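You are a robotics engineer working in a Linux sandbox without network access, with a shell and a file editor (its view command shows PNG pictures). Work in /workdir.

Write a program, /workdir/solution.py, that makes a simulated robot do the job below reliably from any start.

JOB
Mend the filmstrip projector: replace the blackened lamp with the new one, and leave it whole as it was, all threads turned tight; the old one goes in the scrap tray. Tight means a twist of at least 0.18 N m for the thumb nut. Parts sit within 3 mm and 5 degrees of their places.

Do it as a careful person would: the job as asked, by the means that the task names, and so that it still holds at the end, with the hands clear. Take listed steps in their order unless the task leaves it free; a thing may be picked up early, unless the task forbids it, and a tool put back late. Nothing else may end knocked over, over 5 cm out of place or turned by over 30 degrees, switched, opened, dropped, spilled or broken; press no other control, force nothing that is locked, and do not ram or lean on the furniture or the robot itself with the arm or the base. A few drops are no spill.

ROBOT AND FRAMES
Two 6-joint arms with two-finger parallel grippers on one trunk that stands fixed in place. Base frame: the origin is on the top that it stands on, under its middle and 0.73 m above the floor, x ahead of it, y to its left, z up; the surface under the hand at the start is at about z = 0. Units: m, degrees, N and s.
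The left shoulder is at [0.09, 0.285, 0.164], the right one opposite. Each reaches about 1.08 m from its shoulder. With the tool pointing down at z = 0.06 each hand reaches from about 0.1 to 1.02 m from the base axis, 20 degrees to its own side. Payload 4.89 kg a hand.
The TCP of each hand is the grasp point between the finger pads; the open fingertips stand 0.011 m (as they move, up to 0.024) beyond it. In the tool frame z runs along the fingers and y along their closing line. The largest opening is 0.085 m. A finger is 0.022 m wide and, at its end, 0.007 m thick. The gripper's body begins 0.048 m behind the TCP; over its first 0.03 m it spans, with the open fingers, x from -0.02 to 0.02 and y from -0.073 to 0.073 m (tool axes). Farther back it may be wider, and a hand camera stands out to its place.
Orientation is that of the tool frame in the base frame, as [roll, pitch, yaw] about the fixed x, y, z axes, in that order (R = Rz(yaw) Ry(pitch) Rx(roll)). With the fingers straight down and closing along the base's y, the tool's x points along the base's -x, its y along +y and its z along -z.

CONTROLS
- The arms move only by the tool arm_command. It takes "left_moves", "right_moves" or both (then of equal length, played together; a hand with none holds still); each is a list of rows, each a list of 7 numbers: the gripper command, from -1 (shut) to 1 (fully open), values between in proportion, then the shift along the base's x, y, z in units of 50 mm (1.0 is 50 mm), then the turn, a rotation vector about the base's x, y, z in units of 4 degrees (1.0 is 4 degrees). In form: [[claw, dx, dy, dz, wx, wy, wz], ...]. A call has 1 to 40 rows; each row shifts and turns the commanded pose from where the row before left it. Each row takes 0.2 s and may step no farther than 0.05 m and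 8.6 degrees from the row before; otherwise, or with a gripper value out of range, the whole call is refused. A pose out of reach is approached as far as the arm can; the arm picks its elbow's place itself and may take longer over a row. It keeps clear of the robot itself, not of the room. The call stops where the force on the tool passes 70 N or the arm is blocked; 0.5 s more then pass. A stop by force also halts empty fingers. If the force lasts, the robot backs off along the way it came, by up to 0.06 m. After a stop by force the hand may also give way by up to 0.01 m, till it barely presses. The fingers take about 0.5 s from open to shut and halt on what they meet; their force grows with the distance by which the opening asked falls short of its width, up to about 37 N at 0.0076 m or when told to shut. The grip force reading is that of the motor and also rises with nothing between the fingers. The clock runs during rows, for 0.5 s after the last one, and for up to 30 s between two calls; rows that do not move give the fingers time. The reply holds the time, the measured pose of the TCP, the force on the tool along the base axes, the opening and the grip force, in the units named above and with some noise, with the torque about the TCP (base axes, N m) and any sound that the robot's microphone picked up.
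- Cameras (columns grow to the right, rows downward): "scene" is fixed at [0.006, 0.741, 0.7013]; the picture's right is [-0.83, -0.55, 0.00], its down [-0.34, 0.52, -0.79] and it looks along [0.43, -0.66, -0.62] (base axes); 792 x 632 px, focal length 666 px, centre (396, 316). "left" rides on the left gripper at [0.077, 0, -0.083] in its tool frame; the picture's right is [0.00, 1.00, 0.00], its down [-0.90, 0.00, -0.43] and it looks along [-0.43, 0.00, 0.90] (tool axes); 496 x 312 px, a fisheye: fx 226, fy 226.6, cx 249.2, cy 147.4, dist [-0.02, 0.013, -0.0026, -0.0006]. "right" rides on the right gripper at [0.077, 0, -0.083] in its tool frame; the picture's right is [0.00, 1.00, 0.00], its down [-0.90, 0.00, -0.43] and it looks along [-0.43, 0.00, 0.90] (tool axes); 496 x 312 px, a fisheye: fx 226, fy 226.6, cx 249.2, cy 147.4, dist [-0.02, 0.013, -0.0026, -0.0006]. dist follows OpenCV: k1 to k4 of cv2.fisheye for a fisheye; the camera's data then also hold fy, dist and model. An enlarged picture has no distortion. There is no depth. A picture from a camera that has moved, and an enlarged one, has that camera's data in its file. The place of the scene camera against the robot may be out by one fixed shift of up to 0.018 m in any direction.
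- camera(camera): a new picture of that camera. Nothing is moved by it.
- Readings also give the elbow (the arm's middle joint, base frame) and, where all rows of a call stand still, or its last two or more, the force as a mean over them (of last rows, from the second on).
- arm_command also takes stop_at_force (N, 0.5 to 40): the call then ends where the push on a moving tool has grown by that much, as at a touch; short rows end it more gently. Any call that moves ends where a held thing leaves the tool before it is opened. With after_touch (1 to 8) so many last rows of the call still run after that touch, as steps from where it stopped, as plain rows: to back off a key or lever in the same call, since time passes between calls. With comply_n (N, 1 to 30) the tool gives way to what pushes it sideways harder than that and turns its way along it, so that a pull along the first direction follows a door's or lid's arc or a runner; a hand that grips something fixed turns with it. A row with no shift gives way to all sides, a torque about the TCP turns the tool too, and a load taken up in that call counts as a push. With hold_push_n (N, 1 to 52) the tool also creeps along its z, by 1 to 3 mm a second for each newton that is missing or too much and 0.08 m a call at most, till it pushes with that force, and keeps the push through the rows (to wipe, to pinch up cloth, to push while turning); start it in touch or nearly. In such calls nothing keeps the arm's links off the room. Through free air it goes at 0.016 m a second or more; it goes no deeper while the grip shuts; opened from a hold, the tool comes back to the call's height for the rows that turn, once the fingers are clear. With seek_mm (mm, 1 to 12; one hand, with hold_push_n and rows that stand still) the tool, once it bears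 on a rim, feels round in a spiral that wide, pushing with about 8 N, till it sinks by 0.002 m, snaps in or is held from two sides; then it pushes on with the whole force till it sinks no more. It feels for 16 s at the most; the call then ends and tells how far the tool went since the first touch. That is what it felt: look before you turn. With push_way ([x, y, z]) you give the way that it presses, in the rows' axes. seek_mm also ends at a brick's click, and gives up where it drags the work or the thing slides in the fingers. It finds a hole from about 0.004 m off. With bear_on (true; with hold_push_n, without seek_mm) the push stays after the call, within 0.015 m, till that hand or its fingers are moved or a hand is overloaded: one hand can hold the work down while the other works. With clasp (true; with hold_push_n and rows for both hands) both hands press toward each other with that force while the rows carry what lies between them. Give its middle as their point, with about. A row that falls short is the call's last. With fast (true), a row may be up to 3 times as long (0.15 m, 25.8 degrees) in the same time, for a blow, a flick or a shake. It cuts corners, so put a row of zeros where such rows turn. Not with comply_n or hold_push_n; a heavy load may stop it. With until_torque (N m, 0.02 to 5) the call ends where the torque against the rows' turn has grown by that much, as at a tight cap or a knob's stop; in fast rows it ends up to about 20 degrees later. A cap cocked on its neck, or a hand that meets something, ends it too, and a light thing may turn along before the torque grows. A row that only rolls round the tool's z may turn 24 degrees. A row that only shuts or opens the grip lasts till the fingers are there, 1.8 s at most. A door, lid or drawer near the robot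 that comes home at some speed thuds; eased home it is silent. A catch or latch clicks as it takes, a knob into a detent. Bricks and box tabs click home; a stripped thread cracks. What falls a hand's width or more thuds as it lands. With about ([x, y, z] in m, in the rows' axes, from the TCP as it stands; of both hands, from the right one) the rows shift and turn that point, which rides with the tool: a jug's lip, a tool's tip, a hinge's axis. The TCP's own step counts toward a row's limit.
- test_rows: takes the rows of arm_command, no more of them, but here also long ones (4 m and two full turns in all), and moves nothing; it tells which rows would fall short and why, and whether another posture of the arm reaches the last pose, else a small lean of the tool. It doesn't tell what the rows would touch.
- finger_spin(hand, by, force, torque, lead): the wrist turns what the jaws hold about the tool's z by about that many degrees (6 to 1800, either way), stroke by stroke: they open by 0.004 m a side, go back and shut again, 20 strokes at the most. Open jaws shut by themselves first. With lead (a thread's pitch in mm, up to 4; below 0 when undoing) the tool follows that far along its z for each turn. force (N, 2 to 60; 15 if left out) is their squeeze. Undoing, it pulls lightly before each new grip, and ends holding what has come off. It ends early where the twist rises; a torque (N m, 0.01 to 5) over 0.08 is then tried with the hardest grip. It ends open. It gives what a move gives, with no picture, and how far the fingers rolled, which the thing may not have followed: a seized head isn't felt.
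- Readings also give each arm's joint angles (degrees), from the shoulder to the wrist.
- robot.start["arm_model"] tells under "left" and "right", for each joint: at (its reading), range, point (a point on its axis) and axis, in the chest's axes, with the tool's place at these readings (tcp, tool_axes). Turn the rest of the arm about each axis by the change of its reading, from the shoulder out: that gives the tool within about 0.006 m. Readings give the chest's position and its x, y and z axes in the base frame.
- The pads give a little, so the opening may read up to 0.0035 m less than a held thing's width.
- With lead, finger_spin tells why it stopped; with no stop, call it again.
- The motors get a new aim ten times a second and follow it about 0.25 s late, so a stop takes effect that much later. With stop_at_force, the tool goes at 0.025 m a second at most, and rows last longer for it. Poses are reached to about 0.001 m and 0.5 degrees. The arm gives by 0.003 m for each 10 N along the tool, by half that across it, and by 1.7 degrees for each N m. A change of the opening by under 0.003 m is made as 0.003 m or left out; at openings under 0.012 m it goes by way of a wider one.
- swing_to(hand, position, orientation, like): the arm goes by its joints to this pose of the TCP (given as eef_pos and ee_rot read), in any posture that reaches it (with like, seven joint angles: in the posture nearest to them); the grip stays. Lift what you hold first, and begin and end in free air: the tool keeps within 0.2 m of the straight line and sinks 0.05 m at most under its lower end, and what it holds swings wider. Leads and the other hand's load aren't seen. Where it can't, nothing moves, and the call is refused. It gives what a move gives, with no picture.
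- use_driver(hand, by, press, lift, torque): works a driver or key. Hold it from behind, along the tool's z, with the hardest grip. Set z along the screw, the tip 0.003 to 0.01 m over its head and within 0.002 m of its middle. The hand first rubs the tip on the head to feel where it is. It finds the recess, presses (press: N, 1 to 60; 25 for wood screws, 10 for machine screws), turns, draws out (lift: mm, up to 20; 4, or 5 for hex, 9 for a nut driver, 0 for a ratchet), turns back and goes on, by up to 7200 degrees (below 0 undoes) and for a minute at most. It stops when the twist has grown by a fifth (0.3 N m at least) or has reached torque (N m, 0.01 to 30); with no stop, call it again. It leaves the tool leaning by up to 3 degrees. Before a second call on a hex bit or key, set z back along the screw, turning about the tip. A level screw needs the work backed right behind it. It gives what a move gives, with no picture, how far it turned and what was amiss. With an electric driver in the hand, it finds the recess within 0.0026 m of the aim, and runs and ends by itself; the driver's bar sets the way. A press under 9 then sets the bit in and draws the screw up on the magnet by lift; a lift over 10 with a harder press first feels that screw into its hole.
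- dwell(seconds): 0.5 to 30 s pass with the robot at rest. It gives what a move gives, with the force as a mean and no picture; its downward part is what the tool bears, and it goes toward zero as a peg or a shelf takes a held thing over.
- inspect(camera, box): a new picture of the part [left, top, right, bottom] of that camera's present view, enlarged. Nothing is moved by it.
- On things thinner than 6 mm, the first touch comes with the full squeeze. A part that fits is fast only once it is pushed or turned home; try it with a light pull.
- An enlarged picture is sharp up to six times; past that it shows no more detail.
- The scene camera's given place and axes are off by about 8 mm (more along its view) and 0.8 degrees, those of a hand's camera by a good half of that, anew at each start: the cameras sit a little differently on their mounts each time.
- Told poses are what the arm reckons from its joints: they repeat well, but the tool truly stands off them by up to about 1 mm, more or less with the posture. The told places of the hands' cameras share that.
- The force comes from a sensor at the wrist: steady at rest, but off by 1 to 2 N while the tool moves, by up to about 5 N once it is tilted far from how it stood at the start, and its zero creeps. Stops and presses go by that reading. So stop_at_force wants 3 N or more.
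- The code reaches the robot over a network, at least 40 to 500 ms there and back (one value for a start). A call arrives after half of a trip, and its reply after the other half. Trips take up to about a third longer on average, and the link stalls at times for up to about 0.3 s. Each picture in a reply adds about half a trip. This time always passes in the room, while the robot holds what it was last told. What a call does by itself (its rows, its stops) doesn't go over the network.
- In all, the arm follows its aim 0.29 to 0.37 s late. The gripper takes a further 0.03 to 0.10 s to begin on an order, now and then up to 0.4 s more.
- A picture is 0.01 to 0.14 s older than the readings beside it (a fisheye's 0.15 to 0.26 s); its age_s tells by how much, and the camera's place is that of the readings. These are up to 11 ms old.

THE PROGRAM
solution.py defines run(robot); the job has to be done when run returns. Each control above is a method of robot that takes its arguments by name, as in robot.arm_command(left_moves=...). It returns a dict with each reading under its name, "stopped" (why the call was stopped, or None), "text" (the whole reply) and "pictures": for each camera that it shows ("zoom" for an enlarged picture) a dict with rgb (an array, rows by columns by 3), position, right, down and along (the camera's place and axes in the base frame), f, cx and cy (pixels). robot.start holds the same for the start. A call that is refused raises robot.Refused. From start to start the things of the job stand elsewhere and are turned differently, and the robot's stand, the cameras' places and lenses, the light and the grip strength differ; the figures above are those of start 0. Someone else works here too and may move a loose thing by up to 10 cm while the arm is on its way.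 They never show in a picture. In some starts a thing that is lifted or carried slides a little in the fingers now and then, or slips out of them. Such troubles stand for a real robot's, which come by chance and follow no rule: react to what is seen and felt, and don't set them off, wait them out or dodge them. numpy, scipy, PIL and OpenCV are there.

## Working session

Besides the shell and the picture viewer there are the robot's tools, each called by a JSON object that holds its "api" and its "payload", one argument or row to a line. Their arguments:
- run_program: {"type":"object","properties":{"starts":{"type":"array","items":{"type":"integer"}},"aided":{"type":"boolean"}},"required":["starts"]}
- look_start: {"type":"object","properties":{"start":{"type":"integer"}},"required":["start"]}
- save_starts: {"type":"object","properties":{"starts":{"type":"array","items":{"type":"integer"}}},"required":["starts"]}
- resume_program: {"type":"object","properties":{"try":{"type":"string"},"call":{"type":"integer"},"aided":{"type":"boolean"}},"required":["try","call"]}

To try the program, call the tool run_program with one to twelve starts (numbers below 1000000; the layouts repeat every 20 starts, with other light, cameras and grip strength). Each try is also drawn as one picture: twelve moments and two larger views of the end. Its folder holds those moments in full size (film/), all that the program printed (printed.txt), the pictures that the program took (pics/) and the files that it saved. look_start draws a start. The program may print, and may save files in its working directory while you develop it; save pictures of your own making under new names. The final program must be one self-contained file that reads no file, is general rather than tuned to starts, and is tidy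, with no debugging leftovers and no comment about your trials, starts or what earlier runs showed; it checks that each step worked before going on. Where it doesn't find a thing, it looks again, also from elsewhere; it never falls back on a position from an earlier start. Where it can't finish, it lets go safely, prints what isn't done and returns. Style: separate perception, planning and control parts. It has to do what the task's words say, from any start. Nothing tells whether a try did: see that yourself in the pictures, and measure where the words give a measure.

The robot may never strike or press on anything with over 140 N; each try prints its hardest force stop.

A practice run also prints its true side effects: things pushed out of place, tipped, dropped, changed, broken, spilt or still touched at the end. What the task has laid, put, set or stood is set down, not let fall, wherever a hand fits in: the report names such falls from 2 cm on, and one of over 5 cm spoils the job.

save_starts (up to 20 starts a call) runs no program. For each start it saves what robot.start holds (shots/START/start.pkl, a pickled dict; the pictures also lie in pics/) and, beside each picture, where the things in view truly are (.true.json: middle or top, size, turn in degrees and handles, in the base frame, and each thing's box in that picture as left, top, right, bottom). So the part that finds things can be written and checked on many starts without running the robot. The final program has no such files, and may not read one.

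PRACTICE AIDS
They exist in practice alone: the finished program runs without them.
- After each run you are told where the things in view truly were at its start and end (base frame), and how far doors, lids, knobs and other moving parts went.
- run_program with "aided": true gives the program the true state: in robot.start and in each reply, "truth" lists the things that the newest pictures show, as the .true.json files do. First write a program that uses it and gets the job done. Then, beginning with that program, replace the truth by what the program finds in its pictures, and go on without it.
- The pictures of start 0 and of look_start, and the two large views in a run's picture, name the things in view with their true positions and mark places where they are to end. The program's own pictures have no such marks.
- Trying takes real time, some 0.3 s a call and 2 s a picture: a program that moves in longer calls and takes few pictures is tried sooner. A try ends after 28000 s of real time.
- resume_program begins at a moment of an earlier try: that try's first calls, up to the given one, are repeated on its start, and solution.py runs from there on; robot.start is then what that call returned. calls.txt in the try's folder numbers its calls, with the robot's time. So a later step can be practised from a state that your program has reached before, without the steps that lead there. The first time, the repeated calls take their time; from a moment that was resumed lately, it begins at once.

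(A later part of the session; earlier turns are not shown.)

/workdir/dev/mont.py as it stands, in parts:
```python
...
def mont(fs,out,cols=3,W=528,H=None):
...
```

```bash
cd /workdir && cat src/d_planning.py src/e_control.py
```

```text
# ==================================================================================================
# Planning
# ==================================================================================================

def straight(start, end, step=0.03, other_way=False):
    """Poses from one to another along a line; `other_way` takes the long way round the tool's z."""
    lean = swing(start[:3, 2], end[:3, 2])
    roll = heading((inv(turned(start, turn(*lean))) @ end)[:3, 0])
    if other_way:
        roll -= np.copysign(360, roll)
    way = place(end) - place(start)
    count = int(np.ceil(max(norm(way) / step, np.hypot(norm(lean), roll) / 8, 1)))
    return [shift(*way * share) @ turned(start, turn(*lean * share)) @ turn(z=roll * share)
            for share in np.arange(1, count + 1) / count]


def pointing_down(point, yaw=0.0, pitch=0.0):
    return shift(*point) @ turn(z=yaw) @ DOWN @ turn(y=pitch)


def at_height(pose, height):
    return shift(z=height - pose[2, 3]) @ pose


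def backed_off(tool, distance=0.055):
    return tool @ shift(z=-distance)


class Chain:
    """The arm's joints, to keep a path within their ranges and the wrist clear of things."""

    def __init__(self, start, side):
        model, chest = start["arm_model"][side], np.array(start["chest position"])
        self.used = [index for index, axis in enumerate(model["axis"]) if norm(axis) > 0.5]
        self.points = np.array(model["point"])[self.used] + chest
        self.axes = unit(np.array(model["axis"])[self.used])
        self.rest = np.array(model["at"])[self.used]
        self.limits = np.array(model["range"])[self.used] + (4, -4)
        self.tool = shift(*(model["tcp"] + chest))
        self.tool[:3, :3] = Rotation.from_matrix(np.array(model["tool_axes"]).T).as_matrix()

    def forward(self, angles):
        motion, points, axes = np.eye(4), [], []
        for point, axis, angle in zip(self.points, self.axes, angles - self.rest):
            points.append(carry(motion, point))
            axes.append(motion[:3, :3] @ axis)
            motion = motion @ shift(*point) @ turn(*axis * angle) @ shift(*-point)
        return motion @ self.tool, np.array(points), np.array(axes)

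    def wrists(self, path, joints):
        """The wrist's joint centres along a path, or None where a joint would leave its range."""
        angles, centres = np.array(joints)[self.used], []
        for goal in path:
            for _ in range(12):
                tool, points, axes = self.forward(angles)
                error = np.r_[place(goal) - place(tool), np.radians(rotation_between(tool, goal))]
                if np.abs(error).max() < 1e-3:
                    break
                slopes = np.c_[np.cross(axes, place(tool) - points), axes].T
                change = np.linalg.solve(slopes.T @ slopes + 1e-6 * np.eye(6), slopes.T @ error)
                angles = angles + np.degrees(np.clip(change, -0.5, 0.5))
            if np.abs(error).max() > 1e-3 or np.any((angles < self.limits[:, 0]) | (angles > self.limits[:, 1])):
                return None
            centres += [points[3] - 0.02 * axes[3], points[4], points[5]]
        return np.array(centres)


@dataclass
class Grip:
    """How a part is to be taken: the pinch, the part's pose, and its pose in the tool frame."""
    pinch: Pinch
    part: np.ndarray
    in_hand: np.ndarray

    @property
    def tool(self):
        return self.part @ inv(self.in_hand)


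def grip_on(kind, pose, pinch, closing, lean):
    """The grip that closes along a level direction, the tool leaning about it."""
    if not kind.period:
        across = np.cross(pose[:3, 2], (0, 0, 1)) if pinch.way else closing
        pose = pose @ turn(z=heading(pose[:3, :3].T @ across) - 90)
    if pinch.way:
        closing = pose[:3, :3] @ pinch.way * np.sign(pose[:3, :3] @ pinch.way @ closing)
    tool = pointing_down(carry(pose, (0, 0, pinch.height)), heading(closing) - 90)
    tool = turned(tool, turn(*swing(tool[:3, 1], closing))) @ turn(y=lean)
    sine, cosine = np.sin(np.radians(lean)), np.cos(np.radians(lean))
    beyond = (pinch.depth - (PAD - 0.005 * abs(sine)) * abs(sine)) / cosine
    tool = tool @ shift(0.005 * sine, 0, beyond - fingertip(pinch.width))
    return Grip(pinch, pose, inv(tool) @ pose)


def grips(kind, pose):
    """Every grip on a part as it lies, the plainest first."""
    for pinch in kind.pinches:
        if pinch.way:
            lines = [pose[:3, :3] @ pinch.way]
        elif abs(pose[2, 2]) < 0.9:
            lines = [unit(np.cross(pose[:3, 2], (0, 0, 1)))]
        else:
            lines = [turn(z=yaw)[:3, 1] for yaw in range(0, 180, 30)]
        closings = sorted((line * side for line in lines for side in (1, -1) if abs(line[2]) < 0.5),
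                          key=lambda closing: -closing[1])
        for lean, closing in itertools.product((0, 50, 58, -32, 20, -20) if not pinch.way else (0, 15, -15), closings):
            yield grip_on(kind, pose, pinch, closing, lean)


def rests_within_reach(kind, in_hand, opening):
    """The rests in which a part so held can be set down with the hand above the table."""
    for rest in kind.rests:
        tool = kind.resting(rest) @ inv(in_hand)
        lowest = min(hand(tool, opening).points[:, 2].min(), Body(CAMERA, tool).points[:, 2].min() - 0.004)
        if lowest > 0.0003:
            yield rest


class Planner:
    """Chooses grips, places and paths that are within reach and clear of the things."""

    MARGIN = 0.018
    WRIST = 0.065

    def __init__(self, arm, scene):
        self.arm, self.scene = arm, scene
        self.chain = Chain(arm.robot.start, arm.side)

    def clearance(self, tool, opening, without=(), loaded=False):
        movers = [hand(tool, opening), Body(CAMERA, tool)] + ([self.scene.load(tool)] if loaded else [])
        gaps = [mover.gap(body) for mover in movers for body in self.scene.bodies(*without).values()]
        return min(*gaps, *(self.scene.table.distance(mover.points).min() for mover in movers))

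    def passable(self, tool, opening):
        loaded = self.scene.held is not None
        lowest = min(hand(tool, opening).points[:, 2].min(), Body(CAMERA, tool).points[:, 2].min(),
                     self.scene.load(tool).points[:, 2].min() if loaded else 1)
        return lowest > 0.3 or lowest > self.MARGIN and self.clearance(tool, opening, (), loaded) > self.MARGIN

    def reachable(self, path):
        wrists = self.chain.wrists(path, self.arm.joints)
        if wrists is None or "leaflet" in self.scene.poses and self.scene.body("leaflet").distance(wrists).min() < self.WRIST:
            return False
        return self.arm.reaches(path)

    def route(self, goal, opening, then=None):
        """A path up, across and down to the goal from which `then` can be reached, or None."""
        start = self.arm.pose
        last = [] if then is None else straight(goal, then)
        for other_way in (False, True):
            if self.chain.wrists(straight(start, goal, 0.1, other_way)[::-3][::-1] + last, self.arm.joints) is None:
                continue
            for height in np.arange(max(start[2, 3], goal[2, 3]), 0.5, 0.02):
                up, over = at_height(start, height), at_height(goal, height)
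                across = straight(up, over, other_way=other_way)
                if all(self.passable(tool, opening) for tool in [up, *across]):
                    path = straight(start, up) + across + straight(over, goal)
                    if self.reachable(path + last):
                        return path
                    break
        return None

    def first_route(self, goals):
        for goal in goals:
            path = self.route(goal, self.arm.opening)
            if path:
                return path
        raise Failure("no way leads there")

    def grip(self, name):
        """A grip on a part and the path to its approach: one that lets it be stood up, if any does."""
        kind, pose = KINDS[name], self.scene.poses[name]
        if name in self.scene.mounted:
            options, without = self.seat_grips(name, pose), ("projector", *self.scene.mounted)
        else:
            options, without = list(grips(kind, pose)), (name,)
        ranked = []
        for order, grip in enumerate(options):
            rest = next(rests_within_reach(kind, grip.in_hand, grip.pinch.width), None)
            opening = grip.pinch.opening
            room = min(self.clearance(backed_off(grip.tool, back), opening, without) for back in (0, 0.025, 0.055))
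            if rest is not None and room > 0.001 and Body(CAMERA, grip.tool).points[:, 2].min() > 0.004:
                ranked.append((abs(rest[1]), room < 0.004, order, grip))
        for *_, grip in sorted(ranked)[:16]:
            path = self.route(backed_off(grip.tool), grip.pinch.opening, then=grip.tool)
            if path:
                return grip, path
        raise Failure(f"no grip on the {name} is free and within reach")

    def seat_grips(self, name, pose):
        """On the projector the fingers come from above and close across the line of the posts."""
        kind, across = KINDS[name], self.scene.poses["projector"][:3, 1]
        return [grip_on(kind, pose, kind.pinches[0], closing, 0)
                for closing in sorted((across, -across), key=lambda closing: -closing[1])]

    def spots(self, name):
        """Bare places on the table for the held part, the nearest first."""
        shape = KINDS[name].shape
        size = shape.radius if tilt(self.scene.load(self.arm.pose).pose) > 45 else norm(shape.points[:, :2], axis=1).max()
        spots = MAP[::4, ::4][self.scene.table.room[::4, ::4] > size + 0.012]
        for other, body in self.scene.bodies(*self.scene.mounted).items():
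            apart = 0.05 if KINDS[other].pinches else 0.022
            spots = spots[body.distance(spots + (0, 0, 0.01)) > size + apart]
        shoulder = self.chain.points[0]
        spots = spots[np.abs(norm((spots - shoulder)[:, :2], axis=1) - 0.48) < 0.19]
        return spots[np.argsort(norm((spots - place(self.arm.pose))[:, :2], axis=1))]

    def set_down(self, name, pinch, spots, leans=(0,)):
        """The tool's pose for setting the held part down at one of the spots, and the path to over it."""
        kind, in_hand = KINDS[name], self.scene.in_hand
        facing, tries = heading(self.arm.pose[:3, 1]), 0
        for rest in rests_within_reach(kind, in_hand, pinch.width):
            level = kind.resting(rest) @ inv(in_hand)
            level = turn(z=facing - heading(level[:3, 1])) @ level
            for lean, spot, yaw in itertools.product(leans, spots, (0, -45, 45, -90, 90, 180, -135, 135)):
                tool = shift(*spot) @ turn(y=-lean) @ turn(z=yaw) @ level
                if min(self.clearance(pose, pinch.opening) for pose in (tool, backed_off(tool))) < 0.012:
                    continue
                path = self.route(shift(z=0.025) @ tool, pinch.width, then=tool)
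                if path:
                    return tool, path
                tries += 1
                if tries % 60 == 0:
                    break
        raise Failure(f"there is no free place for the {name}")


# ==================================================================================================
# Control
# ==================================================================================================

class Dropped(Failure):
    """The held part has left the fingers."""


class Arm:
    """One arm of the robot. Every move checks that it got there and still holds what it held."""

    ROW_SHIFT, ROW_TURN, ROWS = 0.05, 4.0, 40

    def __init__(self, robot, side):
        self.robot, self.side = robot, side
        self.readings = dict(robot.start)
        self.claw = 1.0
        self.held_width = None
        self.sounds = ""

    def reading(self, name):
        return self.readings[f"{self.side}_{name}"]

    @property
    def pose(self):
        pose = shift(*self.reading("eef_pos"))
        pose[:3, :3] = Rotation.from_euler("xyz", self.reading("ee_rot"), degrees=True).as_matrix()
        return pose

    @property
    def joints(self):
        return self.reading("joint angles")

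    @property
    def opening(self):
        return self.reading("grip_width")

    @property
    def force(self):
        return np.array(self.reading("contact_force"))

    def call(self, control, **arguments):
        try:
            reply = getattr(self.robot, control)(**arguments)
        except self.robot.Refused as refusal:
            raise Failure(f"{control} was refused: {refusal}") from None
        self.readings.update(reply)
        self.sounds += " ".join(text for text in reply["text"].splitlines() if text.startswith("heard"))
        return reply

    def rows(self, path):
        return [[self.claw, *map(float, (place(end) - place(start)) / self.ROW_SHIFT),
                 *map(float, rotation_between(start, end) / self.ROW_TURN)]
                for start, end in zip([self.pose, *path], path)]

    def still(self, count):
        return [[self.claw, 0, 0, 0, 0, 0, 0]] * count

    def command(self, rows, **options):
        """Play rows. Returns why they were stopped, or None."""
        for first in range(0, len(rows), self.ROWS):
            reply = self.call("arm_command", **{f"{self.side}_moves": rows[first:first + self.ROWS]}, **options)
            if self.held_width is not None and self.opening < 0.5 * self.held_width:
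                raise Dropped("the part slipped out of the fingers")
            if "out of reach" in reply["text"]:
                raise Failure("the arm fell short of its goal")
            if reply["stopped"]:
                return reply["stopped"]
        return None

    def reaches(self, path):
        poses = path[::-(len(path) // self.ROWS + 1)][::-1]
        return "every row is in reach" in self.call("test_rows", **{f"{self.side}_moves": self.rows(poses)})["text"]

    def follow(self, path):
        """Go along a path through free air and come to rest."""
        stopped = self.command(self.rows(path) + self.still(2))
        if stopped or norm(place(self.pose) - place(path[-1])) > 0.006:
            raise Failure(f"the hand did not get to its goal: {stopped}")

    def move(self, goal, step=0.02):
        self.follow(straight(self.pose, goal, step))

    def feel(self, goal, force=5.0):
        """Go slowly toward a goal. Tells whether a touch stopped the hand."""
        return self.command(self.rows(straight(self.pose, goal, 0.004)), stop_at_force=force) is not None

    def press(self, force, **options):
        self.command(self.still(10), hold_push_n=force, push_way=[0, 0, -1], **options)

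    def open(self, width):
        self.claw, self.held_width = float(np.clip(2 * width / FULL_OPENING - 1, -1, 1)), None
        self.command(self.still(2))

    def close(self, width):
        """Shut the fingers. Tells whether they hold something about that wide."""
        self.claw = -1.0
        self.command(self.still(2))
        if abs(self.opening - width) < 0.0035:
            self.held_width = width
        return self.held_width is not None

    def spin(self, angle, **options):
        """Turn a nut stroke by stroke. Returns how far the fingers rolled, and why they stopped."""
        self.held_width = None
        reply = self.call("finger_spin", hand=self.side, by=angle, force=30, lead=np.copysign(1.0, angle), **options)
        self.claw = -1.0 if self.reading("finger_force") > 10 else 2 * self.opening / FULL_OPENING - 1
        return reply.get("fingers rolled", 0.0), reply["stopped"] or ""
```

```bash
cd /workdir && cat dev/pl.py && echo ------- && cat dev/lib1.py && echo ------ && cat dev/e10.py && echo ----- && cat dev/t_over.py && ls dev runs
```

```text
import sys,pickle,glob,time,os,numpy as np,cv2
np.set_printoptions(precision=4,suppress=True,linewidth=200)
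for f in sorted(glob.glob('/workdir/src/*.py')): exec(compile(open(f).read(),f,'exec'))
I4=np.eye(4)
def toolpose(l,h='left'):
    T=shift(*l[h+'_eef_pos']); T[:3,:3]=Rotation.from_euler('xyz',l[h+'_ee_rot'],degrees=True).as_matrix(); return T
def load(f,corr=np.eye(4),extra=(),tc=None):
    p,l=pickle.load(open(f,'rb'))
    v=View(p,corr,tc,[hand(toolpose(l),l['left_grip_width']),*extra]); v.raw=p['rgb']; v.l=l; v.tool=toolpose(l); v.pic=p
    return v
def draw(v,bodies,scale=2,im=None,col=(0,255,0)):
    if im is None: im=cv2.resize(v.lens['rgb'][:,:,::-1],None,fx=scale,fy=scale,interpolation=cv2.INTER_CUBIC)
    for b in bodies:
        P,n=v.outline(b)
        for u in v.project(carry(b.pose,P)): cv2.circle(im,tuple(int(round(((a+0.5)*scale-0.5)*16)) for a in u),14,col,-1,cv2.LINE_AA,4)
    return im
def tile(ims,cols,out='/workdir/pics/a.png',W=None):
    if W: ims=[cv2.resize(i,(W,int(W*i.shape[0]/i.shape[1])),interpolation=cv2.INTER_AREA) for i in ims]
    H=max(i.shape[0] for i in ims); Wd=max(i.shape[1] for i in ims)
    ims=[cv2.copyMakeBorder(i,0,H-i.shape[0],0,Wd-i.shape[1],cv2.BORDER_CONSTANT) for i in ims]
    while len(ims)%cols: ims.append(np.zeros_like(ims[0]))
    cv2.imwrite(out,np.vstack([np.hstack(ims[i:i+cols]) for i in range(0,len(ims),cols)]))
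def brief(T,sh=None):
    p=place(T) if sh is None else carry(T,sh.middle)
    return '(%.1f %.1f %.1f) yaw %.1f tilt %.1f'%(*(p*1000),heading(T[:3,0] if tilt(T)<45 else T[:3,2]),tilt(T))
-------
import numpy as np, pickle, time, cv2
from scipy.spatial.transform import Rotation
np.set_printoptions(precision=4, suppress=True, linewidth=200)
def pose(p=(0,0,0), R=None):
    T=np.eye(4); T[:3,3]=p
    if R is not None: T[:3,:3]=R
    return T
def rot(v): return cv2.Rodrigues(np.radians(np.asarray(v,float)))[0]
def rotvec(R): return Rotation.from_matrix(R).as_rotvec(degrees=True)
def rz(a): return rot([0,0,a])
def ry(a): return rot([0,a,0])
def rx(a): return rot([a,0,0])
DOWN=np.diag([-1.,1,-1])
def down(yaw=0,pitch=0,roll=0): return rz(yaw)@DOWN@ry(pitch)@rx(roll)
class Chain:
    def __init__(s,start,hand):
        m=start['arm_model'][hand]
        s.used=[i for i,a in enumerate(m['axis']) if np.linalg.norm(a)>0.5]
        ch=np.array(start['chest position'])
        s.points=np.array(m['point'])[s.used]+ch
        ax=np.array(m['axis'])[s.used]; s.axes=ax/np.linalg.norm(ax,axis=1)[:,None]
        s.rest=np.array(m['at'])[s.used]; s.limits=np.array(m['range'])[s.used]
        s.tool=pose(np.array(m['tcp'])+ch,Rotation.from_matrix(np.array(m['tool_axes']).T).as_matrix())
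    def forward(s,q):
        T=np.eye(4); P=[];A=[]
        for p,a,d in zip(s.points,s.axes,q-s.rest):
            P.append(T[:3,:3]@p+T[:3,3]); A.append(T[:3,:3]@a)
            R=rot(a*d); T=T@pose(p-R@p,R)
        return T@s.tool,np.array(P),np.array(A)
    def solve(s,T,q):
        for _ in range(12):
            C,P,A=s.forward(q)
            e=np.r_[T[:3,3]-C[:3,3],cv2.Rodrigues(T[:3,:3]@C[:3,:3].T)[0].ravel()]
            if np.abs(e).max()<2e-4: return q if np.all((q>s.limits[:,0]+3)&(q<s.limits[:,1]-3)) else None
            J=np.c_[np.cross(A,C[:3,3]-P),A].T
            q=q+np.degrees(np.clip(np.linalg.solve(J.T@J+1e-6*np.eye(6),J.T@e),-.5,.5))
        return None
    def follow(s,path,q):
        for T in path:
            q=s.solve(T,q)
            if q is None: return None
        return q
def paths(A,B,step=0.04):
    za,zb=A[:3,2],B[:3,2]; n=np.cross(za,zb); sn=np.linalg.norm(n)
    swing=n/max(sn,1e-12)*np.degrees(np.arctan2(sn,za@zb))
    M=(rot(swing)@A[:3,:3]).T@B[:3,:3]; tw=np.degrees(np.arctan2(M[1,0],M[0,0]))
    d=B[:3,3]-A[:3,3]
    for t in (tw,tw-np.copysign(360,tw)):
        k=max(1,int(np.ceil(max(np.linalg.norm(d)/step,np.hypot(np.linalg.norm(swing),t)/8))))
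        yield [pose(A[:3,3]+d*u,rot(swing*u)@A[:3,:3]@rz(t*u)) for u in np.arange(1,k+1)/k]
class X:
    def __init__(s, robot):
        s.r=robot; s.last=dict(robot.start); s.grip={h:(1.0 if robot.start[h+'_grip_width']>0.08 else -1.0 if robot.start[h+'_finger_force']>10 else robot.start[h+'_grip_width']/0.0425-1) for h in('left','right')}; s.n=0
        st=robot.start
        if 'arm_model' not in st: st=MODEL
        s.ch={h:Chain(st,h) for h in('left','right')}
    def call(s,name,quiet=False,**k):
        r=getattr(s.r,name)(**k); s.n+=1
        s.last.update(r)
        if not quiet:
            hs=[h for h in('left','right') if h+'_moves' in k or k.get('hand')==h] or ['left']
            extra=[l[:200] for l in r['text'].split('\n') if not l.startswith(('left_','right_','chest','time:','left joints allow','right joints allow'))]
            for h in hs:
                if h+'_eef_pos' in r: print(s.n,name[:6],r.get('time'),h[0],r[h+'_eef_pos'],r[h+'_ee_rot'],'F',r[h+'_contact_force'],'T',r[h+'_torque'],'w',r[h+'_grip_width'],r[h+'_finger_force'],*extra)
        return r
    def pose(s,h): return pose(s.last[h+'_eef_pos'],Rotation.from_euler('xyz',s.last[h+'_ee_rot'],degrees=True).as_matrix())
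    def q(s,h): return np.array(s.last[h+'_joint angles'])[s.ch[h].used]
    def rows(s,h,A,path):
        out=[]
        for B in path:
            out.append([s.grip[h],*map(float,(B[:3,3]-A[:3,3])/0.05),*map(float,rotvec(B[:3,:3]@A[:3,:3].T)/4)]); A=B
        return out
    def move(s,h,p=None,R=None,g=None,step=0.04,d=None,hold=0,fine=0,**k):
        A=s.pose(h); B=A.copy()
        if g is not None: s.grip[h]=float(np.clip(g/0.0425-1,-1,1))
        if p is not None: B[:3,3]=p
        if d is not None: B[:3,3]+=d
        if R is not None: B[:3,:3]=R
        for path in paths(A,B,step):
            if s.ch[h].follow(path,s.q(h)) is not None: break
        else: raise RuntimeError('no path %s'%B)
        rows=s.rows(h,A,path)+[[s.grip[h],0,0,0,0,0,0]]*hold
        for i in range(0,len(rows),40): r=s.call('arm_command',**{h+'_moves':rows[i:i+40]},**k)
        if 'out of reach' in r['text']: raise RuntimeError('short')
        for i in range(fine): r=s.move(h,B[:3,3],B[:3,:3],hold=1)
        return r
    def jaw(s,h,w,n=1):
        s.grip[h]=float(np.clip(w/0.085*2-1,-1,1))
        return s.call('arm_command',**{h+'_moves':[[s.grip[h],0,0,0,0,0,0]]*n})
    def snap(s,name,c,box=None):
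        r=s.call('camera',quiet=True,camera=c) if box is None else s.call('inspect',quiet=True,camera=c,box=box)
        p=list(r['pictures'].values())[0]
        cv2.imwrite(f'{s.n:03d}_{name}.png',p['rgb'][:,:,::-1])
        pickle.dump((p,{k:v for k,v in s.last.items() if k!='pictures'}),open(f'{s.n:03d}_{name}.pkl','wb'))
        return r
    def tr(s,r,*names):
        for t in r.get('truth',[]):
            if 'centre' in t and (not names or any(n in t['name'] for n in names)): print('   T',t['name'],t['centre'],t.get('yaw'),t.get('tilt'))
    def boxat(x,h,P,half):
        T=x.pose(h)
        c=T[:3,:3].T@(np.array(P)-T[:3,3])-np.array([0.077,0,-0.083])
        v=np.array([c[1],c@[-0.9025,0,-0.4307],c@[-0.4307,0,0.9025]])
        r=np.hypot(v[0],v[1]); th=np.arctan2(r,v[2])
        u=249+226*th*v[0]/max(r,1e-9); w=147+226*th*v[1]/max(r,1e-9)
        s=min(150,max(42,226*half/np.linalg.norm(v)))
        u=np.clip(u,s,496-s); w=np.clip(w,s,312-s)
        return [int(u-s),int(w-s),int(u+s),int(w+s)]
    def zoom(x,name,h,P,half): return x.snap(name,h,x.boxat(h,P,half))
    def scene(x,name,P,half):
        c=x.r.start['pictures'].get('scene') if 'pictures' in x.r.start else None
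        if c is None:
            if not hasattr(x,'sc'): x.sc=x.call('camera',quiet=True,camera='scene')['pictures']['scene']
            c=x.sc
        d=np.array(P)-c['position']; z=d@c['along']; u=c['cx']+c['f']*(d@c['right'])/z; v=c['cy']+c['f']*(d@c['down'])/z; k=c['f']*half/z
        return x.snap(name,'scene',[int(max(0,u-k*1.25)),int(max(0,v-k)),int(min(792,u+k*1.25)),int(min(632,v+k))])
MODEL={'arm_model': {'left': {'at': [-12.48, 10.2, 0.01, 80.43, 90.59, 90.01, -12.46], 'range': [[-170.0, 170.0], [-95.0, 112.0], [0.0, 0.0], [2.0, 164.0], [-66.0, 273.0], [-170.0, 170.0], [-175.0, 175.0]], 'point': [[0.06, 0.42, 0.0], [0.0898, 0.2853, 0.0], [0.0898, 0.2853, 0.0], [0.135, 0.4294, 0.4183], [0.5177, 0.5141, 0.414], [0.5451, 0.3901, 0.414], [0.6427, 0.4117, 0.3139]], 'axis': [[0.0, 0.0, -1.0], [-0.216, 0.9764, 0.0], [0.0, 0.0, 0.0], [-0.216, 0.9764, 0.0], [0.216, -0.9764, 0.0], [0.9764, 0.216, -0.0007], [0.0007, 0.0, 1.0]], 'slides': [False, False, False, False, False, False, False], 'tcp': [0.6426, 0.4117, 0.1719], 'tool_axes': [[-1.0, -0.0003, 0.0007], [-0.0003, 1.0, 0.0], [-0.0007, 0.0, -1.0]]}, 'right': {'at': [20.02, -2.77, 0.0, 87.1, 84.39, 90.0, 20.01], 'range': [[-170.0, 170.0], [-95.0, 112.0], [0.0, 0.0], [2.0, 164.0], [-66.0, 273.0], [-170.0, 170.0], [-175.0, 175.0]], 'point': [[0.06, -0.42, 0.0], [0.0128, -0.2903, 0.0], [0.0128, -0.2903, 0.0], [0.0383, -0.4205, 0.4245], [0.4048, -0.2869, 0.4632], [0.3613, -0.1676, 0.4632], [0.4554, -0.1333, 0.3633]], 'axis': [[0.0, 0.0, 1.0], [-0.3424, 0.9396, 0.0], [0.0, 0.0, 0.0], [-0.3424, 0.9396, 0.0], [0.3424, -0.9396, 0.0], [-0.9396, -0.3424, -0.001], [0.0009, 0.0004, -1.0]], 'slides': [False, False, False, False, False, False, False], 'tcp': [0.4555, -0.1332, 0.2213], 'tool_axes': [[-1.0, -0.0001, -0.0009], [-0.0001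, 1.0, 0.0004], [0.0009, 0.0004, -1.0]]}}, 'chest position': [-0.0, 0.0001, 0.1641]}
------
def nuts(x):
    r=x.call('inspect',quiet=True,camera='scene',box=[320,320,540,550])
    for t in r['truth']:
        if t['name'] in('thumb nut',) and t['centre'][0]<0.33: print('   T',t['centre'],t['yaw'],t['tilt'],t['foot_top_z'])
def run(robot):
    x=X(robot); h='left'; x.grip[h]=-1
    x.move(h,[0.289,0.121,0.18],down(120),hold=1)
    x.move(h,[0.289,0.121,0.16],stop_at_force=4,step=0.002)
    nuts(x)
    x.call('arm_command',left_moves=[[-1,0,0,0,0,0,0]]*10,hold_push_n=8,seek_mm=3)
    nuts(x)
    for i in range(5):
        r=x.call('finger_spin',hand=h,by=1800,force=30,lead=1.0,torque=0.25)
        nuts(x)
        if r['stopped']: break
-----
exec(open('/workdir/dev/pl.py').read())
corr=pickle.load(open('/workdir/dev/corr.pkl','rb'))
ims=[]
for s in range(10):
    v=load(f'runs/009_start{s}/005_over.pkl',corr[s])
    tr={k['name']:k for k in v.l['truth'] if 'centre' in k}
    known=list(v.blockers); print('start',s)
    for name,tn in (('projector','filmstrip projector'),('leaflet','projector leaflet'),('tray','scrap tray'),('holder','lamp holder'),('new lamp','new lamp')):
        k=KINDS[name]; t=time.time()
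        c=Colours(v,k,known[:1] if name!='new lamp' else known[:3]); res=[]
        for rest in k.rests[:2]:
            for P in c.search(k.resting(rest),np.array([0.38,0,0]),0.4):
                Q,sup=fit_edges([v],Body(k.shape,P),(10,10,0.3 if name!='new lamp' else 5,.1,.1,10),I4,(3,2))
                res.append((c.score(Q)[0],sup,c.score(P)[0],Q))
        res.sort(key=lambda r:-r[0]*r[1])
        print('  %-9s'%name,brief(res[0][3],k.shape) if res else None,'| true',tr[tn]['centre'],tr[tn]['yaw'],[tuple(float('%.2f'%a) for a in r[:3]) for r in res[:3]],'%.1fs'%(time.time()-t))
        if res: known.append(Body(k.shape,res[0][3]))
    im=draw(v,known[1:],1.3)
    ims.append(im)
    if s in(0,7):
        T=Table(); T.update(v,known+[Body(HOOD.shape,known[1].pose@SEATS['hood'].pose)])
        ims.append(cv2.resize(np.uint8(np.stack([T.bare*255,np.clip(T.room*3000,0,255),(T.heaps<0)*255],-1)),(640,364)))
tile(ims,3)
dev:
cal0.py
cal1.py
col.py
corr.pkl
dimfit.py
dims.py
dims2.py
dims3.py
e1.py
e10.py
e2.py
e3.py
e4.py
e5.py
e6.py
e7.py
e8.py
e9.py
lib0.py
lib1.py
mont.py
pl.py
t_over.py
t_tint.py

runs:
002_start2
003_start2
004_start2
005_start2
006_start2
007_start2
008_start0
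009_start0
009_start1
009_start2
009_start3
009_start4
009_start5
009_start6
009_start7
009_start8
009_start9
010_start2
011_start2
012_start2
013_start2
```

```bash
cd /workdir && ls runs/013* runs/013*/* | head -60 && cat runs/013*/printed.txt | cut -c1-600 | tail -60
```

```text
runs/013_start2/calls.txt
runs/013_start2/film.png
runs/013_start2/printed.txt
runs/013_start2/solution.py

runs/013_start2:
calls.txt
film
film.png
pics
printed.txt
solution.py

runs/013_start2/film:
00_110s.png
01_172s.png
02_172s.png
03_204s.png
04_204s.png
05_277s.png
06_277s.png
07_341s.png
08_341s.png
09_365s.png
10_365s.png
11_365s.png

runs/013_start2/pics:
028_zoom.json
028_zoom.png
030_zoom.json
030_zoom.png
033_zoom.json
033_zoom.png
036_zoom.json
036_zoom.png
039_zoom.json
039_zoom.png
1 arm_co 206.3 l [0.2896, 0.1208, 0.18] [179.7, 0.0, -60.0] F [-0.1, -0.4, -0.3] T [0.05, 0.0, 0.01] w 0.027 35.7
2 arm_co 208.3 l [0.2881, 0.1204, 0.1723] [179.7, 0.0, -60.0] F [-0.3, 0.4, 0.7] T [-0.03, 0.04, 0.01] w 0.027 35.5 stopped in row 7 (left hand): the force on the tool changed by as much as was asked; the commanded pose now lies on the row's line, as far along as the tool got
   T [0.288, 0.12, 0.156] 29.0 0 [0.149, 0.163]
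4 arm_co 211.6 l [0.287, 0.1203, 0.164] [-179.9, 0.0, -60.0] F [-0.5, -0.8, 1.3] T [0.06, -0.07, 0.0] w 0.027 35.8 the left tool went since the first touch: [-0.0012, -0.0002, -0.0086] stopped in row 10 (left hand): it sank and bears again, or is held from two sides; the commanded pose is now the measured one
   T [0.287, 0.12, 0.147] 29.0 0 [0.14, 0.154]
6 finger 277.1 l [0.2874, 0.12, 0.1609] [179.6, 0.8, -0.1] F [-0.2, -0.4, 0.5] T [0.06, -0.05, 0.0] w 0.0403 0.1 fingers rolled: 1200.0 strokes: 7
   T [0.287, 0.12, 0.144] -91.0 0 [0.137, 0.151]
8 finger 341.1 l [0.2865, 0.1195, 0.1585] [-179.4, 0.9, -0.3] F [-0.5, -0.3, 0.0] T [0.06, -0.08, 0.0] w 0.0403 0.0 fingers rolled: 900.0 strokes: 6
   T [0.287, 0.12, 0.141] 87.0 0 [0.134, 0.148]
10 finger 364.8 l [0.2867, 0.1192, 0.1583] [-179.6, 0.0, 69.2] F [0.2, -0.1, 0.2] T [0.03, 0.02, 0.01] w 0.0403 0.1 fingers rolled: 81.0 strokes: 3 stopped: the twist at the wrist rose to the torque asked for
   T [0.287, 0.12, 0.141] -19.0 0 [0.134, 0.148]
```

View /workdir/start0/pics/000_scene.png

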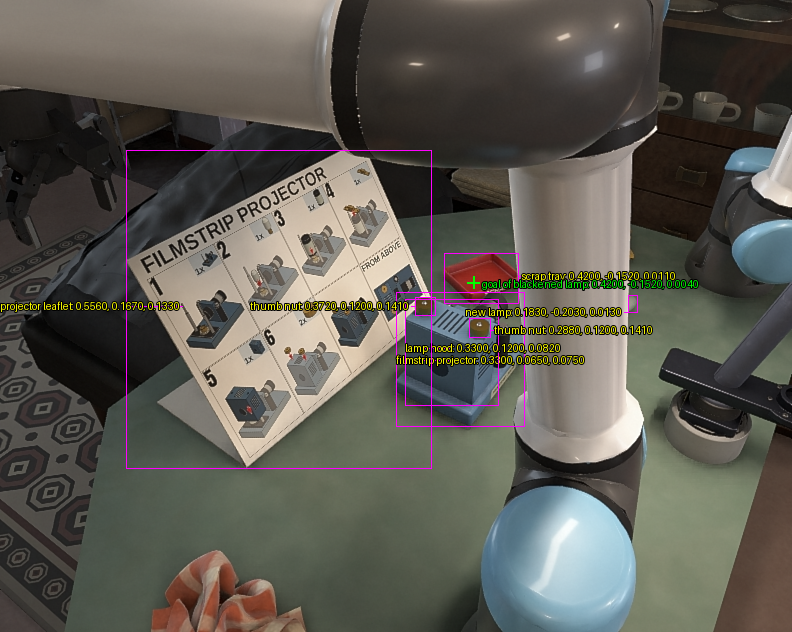

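```bash
cd /workdir && cat dev/mont.py && ls runs/009_start0 runs/005_start2 runs/006_start2 runs/010_start2 runs/011_start2 runs/012_start2 | grep -v pkl | tr '\n' ' ' && cat dev/e6.py && cat dev/cal1.py
```

```text
import cv2,sys,glob,numpy as np,os
def mont(fs,out,cols=3,W=528,H=None):
    ims=[cv2.imread(f) for f in fs]
    H=H or max(int(i.shape[0]*W/i.shape[1]) for i in ims)
    ts=[]
    for f,i in zip(fs,ims):
        s=min(W/i.shape[1],H/i.shape[0]); i=cv2.resize(i,None,fx=s,fy=s,interpolation=cv2.INTER_AREA if s<1 else cv2.INTER_CUBIC)
        t=np.zeros((H,W,3),np.uint8); t[:i.shape[0],:i.shape[1]]=i[:H,:W]
        cv2.putText(t,os.path.basename(f)[:-4],(3,14),0,0.5,(0,255,255),1); ts.append(t)
    while len(ts)%cols: ts.append(np.zeros_like(ts[0]))
    cv2.imwrite(out,np.vstack([np.hstack(ts[i:i+cols]) for i in range(0,len(ts),cols)]))
if __name__=='__main__':
    run=sys.argv[1]; d=glob.glob(f'/workdir/runs/{run}*')[0]
    cols=int(sys.argv[2]); W=int(sys.argv[3])
    if len(sys.argv)>4: fs=sum([sorted(glob.glob(f'{d}/pics/{int(a):03d}_*.png')) if a.isdigit() else sorted(glob.glob(f'{d}/{a}')) for a in sys.argv[4:]],[])
    else: fs=[f for f in sorted(glob.glob(d+'/pics/*.png')) if '000_' not in f]
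    mont(fs,'/workdir/pics/a.png',cols,W)
runs/005_start2: 002_nutheld.png 003_sc.png 022_hood.png 023_sc.png 026_hoodheld.png 029_sc.png 035_sc.png 037_open.png calls.txt film film.png pics printed.txt solution.py  runs/006_start2: 002_bar.png 005_barheld.png 007_sc.png 008_barheld.png 014_bar.png 017_chim.png 018_sc.png 021_chimheld.png 023_sc.png 025_chimheld.png 031_chim.png 034_lamp.png 035_sc.png 038_lampheld.png 044_sc.png calls.txt film film.png pics printed.txt solution.py  runs/009_start0: 005_over.png 006_overz.png 008_cal.png 010_cal.png 012_cal.png 014_cal.png calls.txt film film.png pics printed.txt solution.py  runs/010_start2: 010_old.png 015_sc.png 018_sc.png 020_new.png calls.txt film film.png pics printed.txt solution.py  runs/011_start2: 005_len.png 012_sc.png 015_pre.png 019_held.png 024_stand.png 027_stand.png 029_top.png calls.txt film film.png pics printed.txt solution.py  runs/012_start2: 004_lampheld.png 010_sc.png 020_sc.png 023_sc.png 030_sc.png 040_sc.png 043_sc.png calls.txt film film.png pics printed.txt solution.py def run(robot):
    x=X(robot); h='left'
    x.move('right',d=[0,0,0.42-x.pose('right')[2,3]])
    x.move('right',[0.45,-0.55,0.42])
    x.move(h,d=[0,0,0.42-x.pose(h)[2,3]])
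    x.move(h,[0.37,0.0,0.36],down(0,20))
    r=x.snap('over',h)
    T={t['name']:t for t in r['truth'] if 'centre' in t}
    x.snap('overz',h,[100,0,400,220])
    for yaw,z,pit in((0,0.22,0),(-110,0.22,0),(110,0.22,0),(0,0.30,15)):
        x.move(h,[0.33,0.12,z],down(yaw,pit),hold=1)
        x.zoom('cal',h,[0.33,0.11,0.134],0.075)
    L=T['new lamp']['centre']
    x.move(h,[L[0],L[1],0.22],down(0,15),hold=1)
    x.zoom('lampw',h,L,0.13)
    for yaw in(0,-90):
        x.move(h,[L[0],L[1],0.12],down(yaw,0),hold=1,fine=yaw==0)
        x.zoom('lamp',h,L,0.06)
exec(open('/workdir/dev/pl.py').read())
TOP=Shape(marks=SLOTS+[rectangle(-0.055,0.055,-0.029,0.029,HOOD_HEIGHT)],bulk=[Block(-0.055, 0.055, -0.029, 0.029, 0, HOOD_HEIGHT)])
out={}
for s in range(10):
    fs=sorted(glob.glob(f'/workdir/runs/009_start{s}/*_cal.pkl'))
    H0=shift(0.33,0.12,0.03)
    vs=[load(f,extra=[Body(NUT,H0@shift(x,0,0.104)) for x in(-POST,POST)]) for f in fs]
    t=time.time()
    # per view coarse
    per=[]
    for v in vs:
        P,n=v.outline(Body(TOP,H0)); best=(-1,None)
        for dx in np.arange(-10,10.1,1.0):
            for dy in np.arange(-10,10.1,1.0):
                o,c=v.edge_offsets(v.project(carry(shift(dx/1e3,dy/1e3)@H0,P[::3])),n[::3],3)
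                if c.mean()>best[0]: best=(c.mean(),(dx,dy))
        H=shift(*np.array(best[1])/1e3)@H0
        r=fit_edges([v],[TOP],lambda x,v:[H@shift(0,0,.104)@nudge(x)@shift(0,0,-.104)],[5,5,5,1,1,2])
        per.append(H@shift(0,0,.104)@nudge(r.values)); 
    from scipy.optimize import least_squares
    C=np.array([[x,y,0] for x in(-.05,.05) for y in(-.03,.03)])
    def res(x):
        T=H0@shift(0,0,.104)@nudge([*x[6:9],0,0,x[9]])
        return np.r_[np.concatenate([(carry(v.camera@nudge(x[:6])@inv(v.camera)@p,C)-carry(T,C)).ravel()*1e3 for v,p in zip(vs,per)]),x[:3]/20,x[3:6]/2]
    x0=least_squares(res,np.zeros(10)).x
    def placing(x,v):
        x=x+x0
        return [v.camera@inv(nudge(x[:6]))@inv(v.camera)@H0@nudge([*x[6:9],0,0,x[9]])]
    r=fit_edges(vs,[TOP],placing,[5,5,5,.6,.6,.6,10,10,5,5],(5,3,2))
    x=r.values+x0
    print(s,'x0',x0.round(2),'\n   x',x.round(2),'sup %.2f'%r.support,'t %.1f'%(time.time()-t))
    out[s]=nudge(x[:6])
    for f in fs:
        v=load(f,out[s],vs[0].blockers[1:]); H=H0@nudge([*x[6:9],0,0,x[9]])
        r=fit_edges([v],[TOP],lambda x,v:[H@shift(0,0,.104)@nudge(x)@shift(0,0,-.104)],[5,5,5,.1,.1,2],(5,3,2))
        print('      ',r.values.round(2),'%.2f'%r.support)
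pickle.dump(out,open('/workdir/dev/corr.pkl','wb'))
```

```bash
cd /workdir && for i in 4 5 7 8 9; do echo "## e$i"; cat dev/e$i.py; done
```

```text
## e4
SB=[350,340,510,500]
def run(robot):
    x=X(robot)
    h='left'; x.grip[h]=1
    p,R=x.pose(h)
    for tgt in ([0.2,0.25,0.02],[0.25,0.25,0.02],[0.3,0.3,0.02],[0.18,0.15,0.02],[0.14,0.05,0.02],[0.18,-0.2,0.02],[0.3,-0.28,0.02],[0.45,-0.2,0.02]):
        d1=np.array([tgt[0],tgt[1],p[2]])-p; d2=np.array([0,0,tgt[2]-p[2]])
        r=robot.test_rows(left_moves=[[1,*map(float,d1/0.05),0,0,0],[1,*map(float,d2/0.05),0,0,0]])
        print(tgt,{k:v for k,v in r.items() if k!='truth'})
    x.move(h,[0.33,0.12,0.19],down(0),g=0.0)
    x.snap('bar',h,[180,80,320,220])
    x.move(h,[0.33,0.12,0.142],step=0.01)
    x.jaw(h,0.0)
    x.snap('barheld',h,[150,100,350,300])
    x.move(h,d=[0,0,0.045],step=0.005)
    x.tr(x.snap('sc','scene',SB),'bar')
    x.snap('barheld',h,[150,100,350,300])
    x.move(h,[0.19,0.12,0.19])
    x.move(h,[0.19,0.12,0.04])
    x.move(h,[0.19,0.12,0.025],stop_at_force=4,step=0.004)
    x.jaw(h,0.04)
    x.move(h,[0.19,0.12,0.10])
    x.tr(x.snap('bar',h,[170,70,330,230]),'bar')
    x.move(h,[0.19,0.12,0.2])
    x.move(h,[0.33,0.12,0.2],g=0.6)
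    x.snap('chim',h,[180,80,320,220]); x.snap('sc','scene',SB)
    x.move(h,[0.33,0.12,0.115],step=0.01)
    x.jaw(h,0.0)
    x.snap('chimheld',h,[150,100,350,300])
    x.move(h,d=[0,0,0.08],step=0.005)
    x.tr(x.snap('sc','scene',SB),'chim','black')
    x.move(h,d=[0,0,0.05])
    x.snap('chimheld',h,[150,60,350,260])
    x.move(h,[0.17,0.02,0.245])
    x.move(h,[0.17,0.02,0.09])
    x.move(h,[0.17,0.02,0.07],stop_at_force=4,step=0.004)
    x.jaw(h,0.07)
    x.move(h,[0.17,0.02,0.15])
    x.tr(x.snap('chim',h,[170,70,330,230]),'chim')
    x.move(h,[0.17,0.02,0.2])
    x.move(h,[0.33,0.12,0.18],g=0.1)
    x.snap('lamp',h,[180,70,320,210]); x.snap('sc','scene',SB)
    x.move(h,[0.33,0.12,0.10],step=0.01)
    x.jaw(h,0.0)
    x.snap('lampheld',h,[170,100,330,260])
    for i in range(5): x.move(h,d=[0,0,0.003],step=0.003,hold=2)
    x.tr(x.snap('sc','scene',SB),'chim','black')
## e5
SB=[400,390,470,470]
def run(robot):
    x=X(robot)
    h='left'; x.grip[h]=-1
    x.move(h,d=[0,0,0.008])
    x.snap('sc','scene',SB)
    x.move(h,[0.330,0.12,0.112])
    for i in range(11):
        r=x.move(h,d=[0,0,-0.0017],hold=2)
        if r[h+'_contact_force'][2]>40: break
    x.tr(x.snap('sc','scene',SB),'black')
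    for i in range(12):
        r=x.move(h,d=[0,0,0.002],hold=2)
    x.tr(x.snap('sc','scene',SB),'black')
## e7
def run(robot):
    x=X(robot); h='left'
    x.move('right',d=[0,0,0.11]); x.move('right',[0.45,-0.55,0.42])
    x.move(h,d=[0,0,0.12])
    for i in range(2): x.call('dwell',seconds=1.0)
    x.move(h,d=[0,0,0],hold=2)
    x.move(h,d=[0.0005,0,0],hold=2)
    x.move(h,d=[0.0005,0,0],hold=2)
    x.call('dwell',seconds=1.0)
    x.zoom('old',h,x.pose(h)[:3,3]-[0,0,0.03],0.045)
    x.move(h,[0.43,-0.173,0.24])
    x.move(h,[0.43,-0.173,0.075])
    x.move(h,d=[0,0,-0.025],stop_at_force=3,step=0.002)
    x.scene('sc',[0.5,-0.05,0.2],0.2)
    x.jaw(h,0.04)
    x.move(h,d=[0,0,0.1],step=0.02)
    x.tr(x.scene('sc',[0.43,-0.173,0.03],0.06),'lamp')
    # new lamp: centre (.292,-.143,.023), base toward (-x, +y)
    a=np.array([np.cos(np.radians(153-180)),np.sin(np.radians(153-180)),0])
    x.move(h,[0.292,-0.143,0.12],down(0))
    x.zoom('new',h,[0.292,-0.143,0.023],0.05)
## e8
def run(robot):
    x=X(robot); h='left'
    L=np.array([0.292,-0.143,0.023])
    R=down(63)   # tool y toward base
    print(R[:,1])
    x.move(h,[L[0],L[1],0.08],R,g=0.078)
    x.move(h,[L[0],L[1],0.034],step=0.01)
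    x.jaw(h,0.0)
    x.move(h,d=[0,0,0.03],step=0.01)
    x.zoom('len',h,x.pose(h)[:3,3]-[0,0,0.01],0.05)
    x.move(h,[0.31,-0.09,0.06],down(-90))
    x.move(h,[0.31,-0.09,0.033])
    x.move(h,d=[0,0,-0.02],stop_at_force=3,step=0.002)
    x.jaw(h,0.078)
    x.move(h,d=[0,0,0.1],step=0.02)
    x.tr(x.scene('sc',[0.31,-0.09,0.03],0.06),'new')
    R=down(180,50); G=np.array([0.302,-0.09,0.0125]); p=G-R@[-0.004,0,0.0148]
    x.move(h,p-R[:,2]*0.07+[0,0,0.05],R,g=0.045)
    x.move(h,p-R[:,2]*0.05)
    x.zoom('pre',h,G,0.05)
    x.move(h,p,step=0.01)
    x.jaw(h,0)
    x.move(h,d=[0,0,0.05],step=0.01)
    x.zoom('held',h,G+[0.008,0,0.05],0.05)
    x.move(h,[0.3,-0.09,0.2])
    R=down(0,-40); G=np.array([0.31,-0.09,0.039]); p=G-R@[-0.004,0,0.0148]
    x.move(h,[0.3,-0.09,0.2],R)
    x.move(h,p+[0,0,0.008])
    x.move(h,d=[0,0,-0.02],stop_at_force=3,step=0.002)
    x.tr(x.zoom('stand',h,G,0.05),'new')
    x.jaw(h,0.045)
    x.move(h,d=-R[:,2]*0.06,step=0.01)
    x.tr(x.zoom('stand',h,G,0.05),'new')
    x.move(h,[0.31,-0.09,0.14],down(0))
    x.tr(x.zoom('top',h,G,0.05),'new')
## e9
def feel(x,h,z,name):
    p=x.pose(h)[:3,3]
    x.move(h,[p[0],p[1],z],stop_at_force=5,step=0.004)
def run(robot):
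    x=X(robot); h='left'
    x.move(h,[0.311,-0.089,0.059],g=0.04,step=0.01)
    x.jaw(h,0)
    x.move(h,d=[0,0,0.13],step=0.02)
    x.zoom('lampheld',h,x.pose(h)[:3,3]-[0,0,0.03],0.045)
    x.move(h,[0.33,0.12,0.23])
    x.move(h,[0.3315,0.12,0.125],step=0.02)
    feel(x,h,0.095,'l')
    x.call('arm_command',left_moves=[[-1,0,0,0,0,0,0]]*10,hold_push_n=25,seek_mm=4)
    x.tr(x.scene('sc',[0.33,0.12,0.08],0.06),'new')
    x.jaw(h,0.038)
    x.move(h,d=[0,0,0.12])
    print('chimney')
    x.move(h,[0.171,0.02,0.2],g=0.07); x.move(h,[0.171,0.02,0.08],step=0.02); x.jaw(h,0)
    x.move(h,[0.171,0.02,0.25]); x.move(h,[0.33,0.12,0.25]); x.move(h,[0.3315,0.12,0.135],step=0.02)
    feel(x,h,0.11,'c')
    x.tr(x.scene('sc',[0.33,0.12,0.08],0.06),'chim')
    x.jaw(h,0.065); x.move(h,d=[0,0,0.1])
    x.tr(x.scene('sc',[0.33,0.12,0.08],0.06),'chim')
    print('bar')
    x.move(h,[0.19,0.12,0.2],g=0.04); x.move(h,[0.19,0.12,0.031],step=0.02); x.jaw(h,0)
    x.move(h,[0.19,0.12,0.2]); x.move(h,[0.33,0.1215,0.19])
    feel(x,h,0.135,'b')
    x.tr(x.scene('sc',[0.33,0.12,0.08],0.06),'bar')
    x.jaw(h,0.04); x.move(h,d=[0,0,0.1])
    print('hood')
    x.move(h,[0.361,0.3,0.22],g=0.085); x.move(h,[0.361,0.3,0.105],step=0.02); x.jaw(h,0)
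    x.move(h,[0.361,0.3,0.28]); x.move(h,[0.3315,0.12,0.28]); x.move(h,[0.3315,0.12,0.26])
    feel(x,h,0.13,'h')
    x.tr(x.scene('sc',[0.33,0.12,0.08],0.08),'hood','bar')
    x.jaw(h,0.085); x.move(h,d=[0,0,0.1])
    x.tr(x.scene('sc',[0.33,0.12,0.08],0.08),'hood','bar','chim','new')
```

```bash
cd /workdir && python -c "
import sys; sys.path.insert(0,'dev')
from mont import mont
import glob
fs=['runs/009_start0/005_over.png','runs/009_start0/008_cal.png','runs/005_start2/002_nutheld.png','runs/005_start2/026_hoodheld.png','runs/005_start2/037_open.png','runs/006_start2/002_bar.png','runs/006_start2/008_barheld.png','runs/006_start2/017_chim.png','runs/006_start2/025_chimheld.png','runs/006_start2/034_lamp.png','runs/012_start2/004_lampheld.png','runs/011_start2/019_held.png']
mont(fs,'pics/a.png',4,400,400)"
```

```text
(no output)
```

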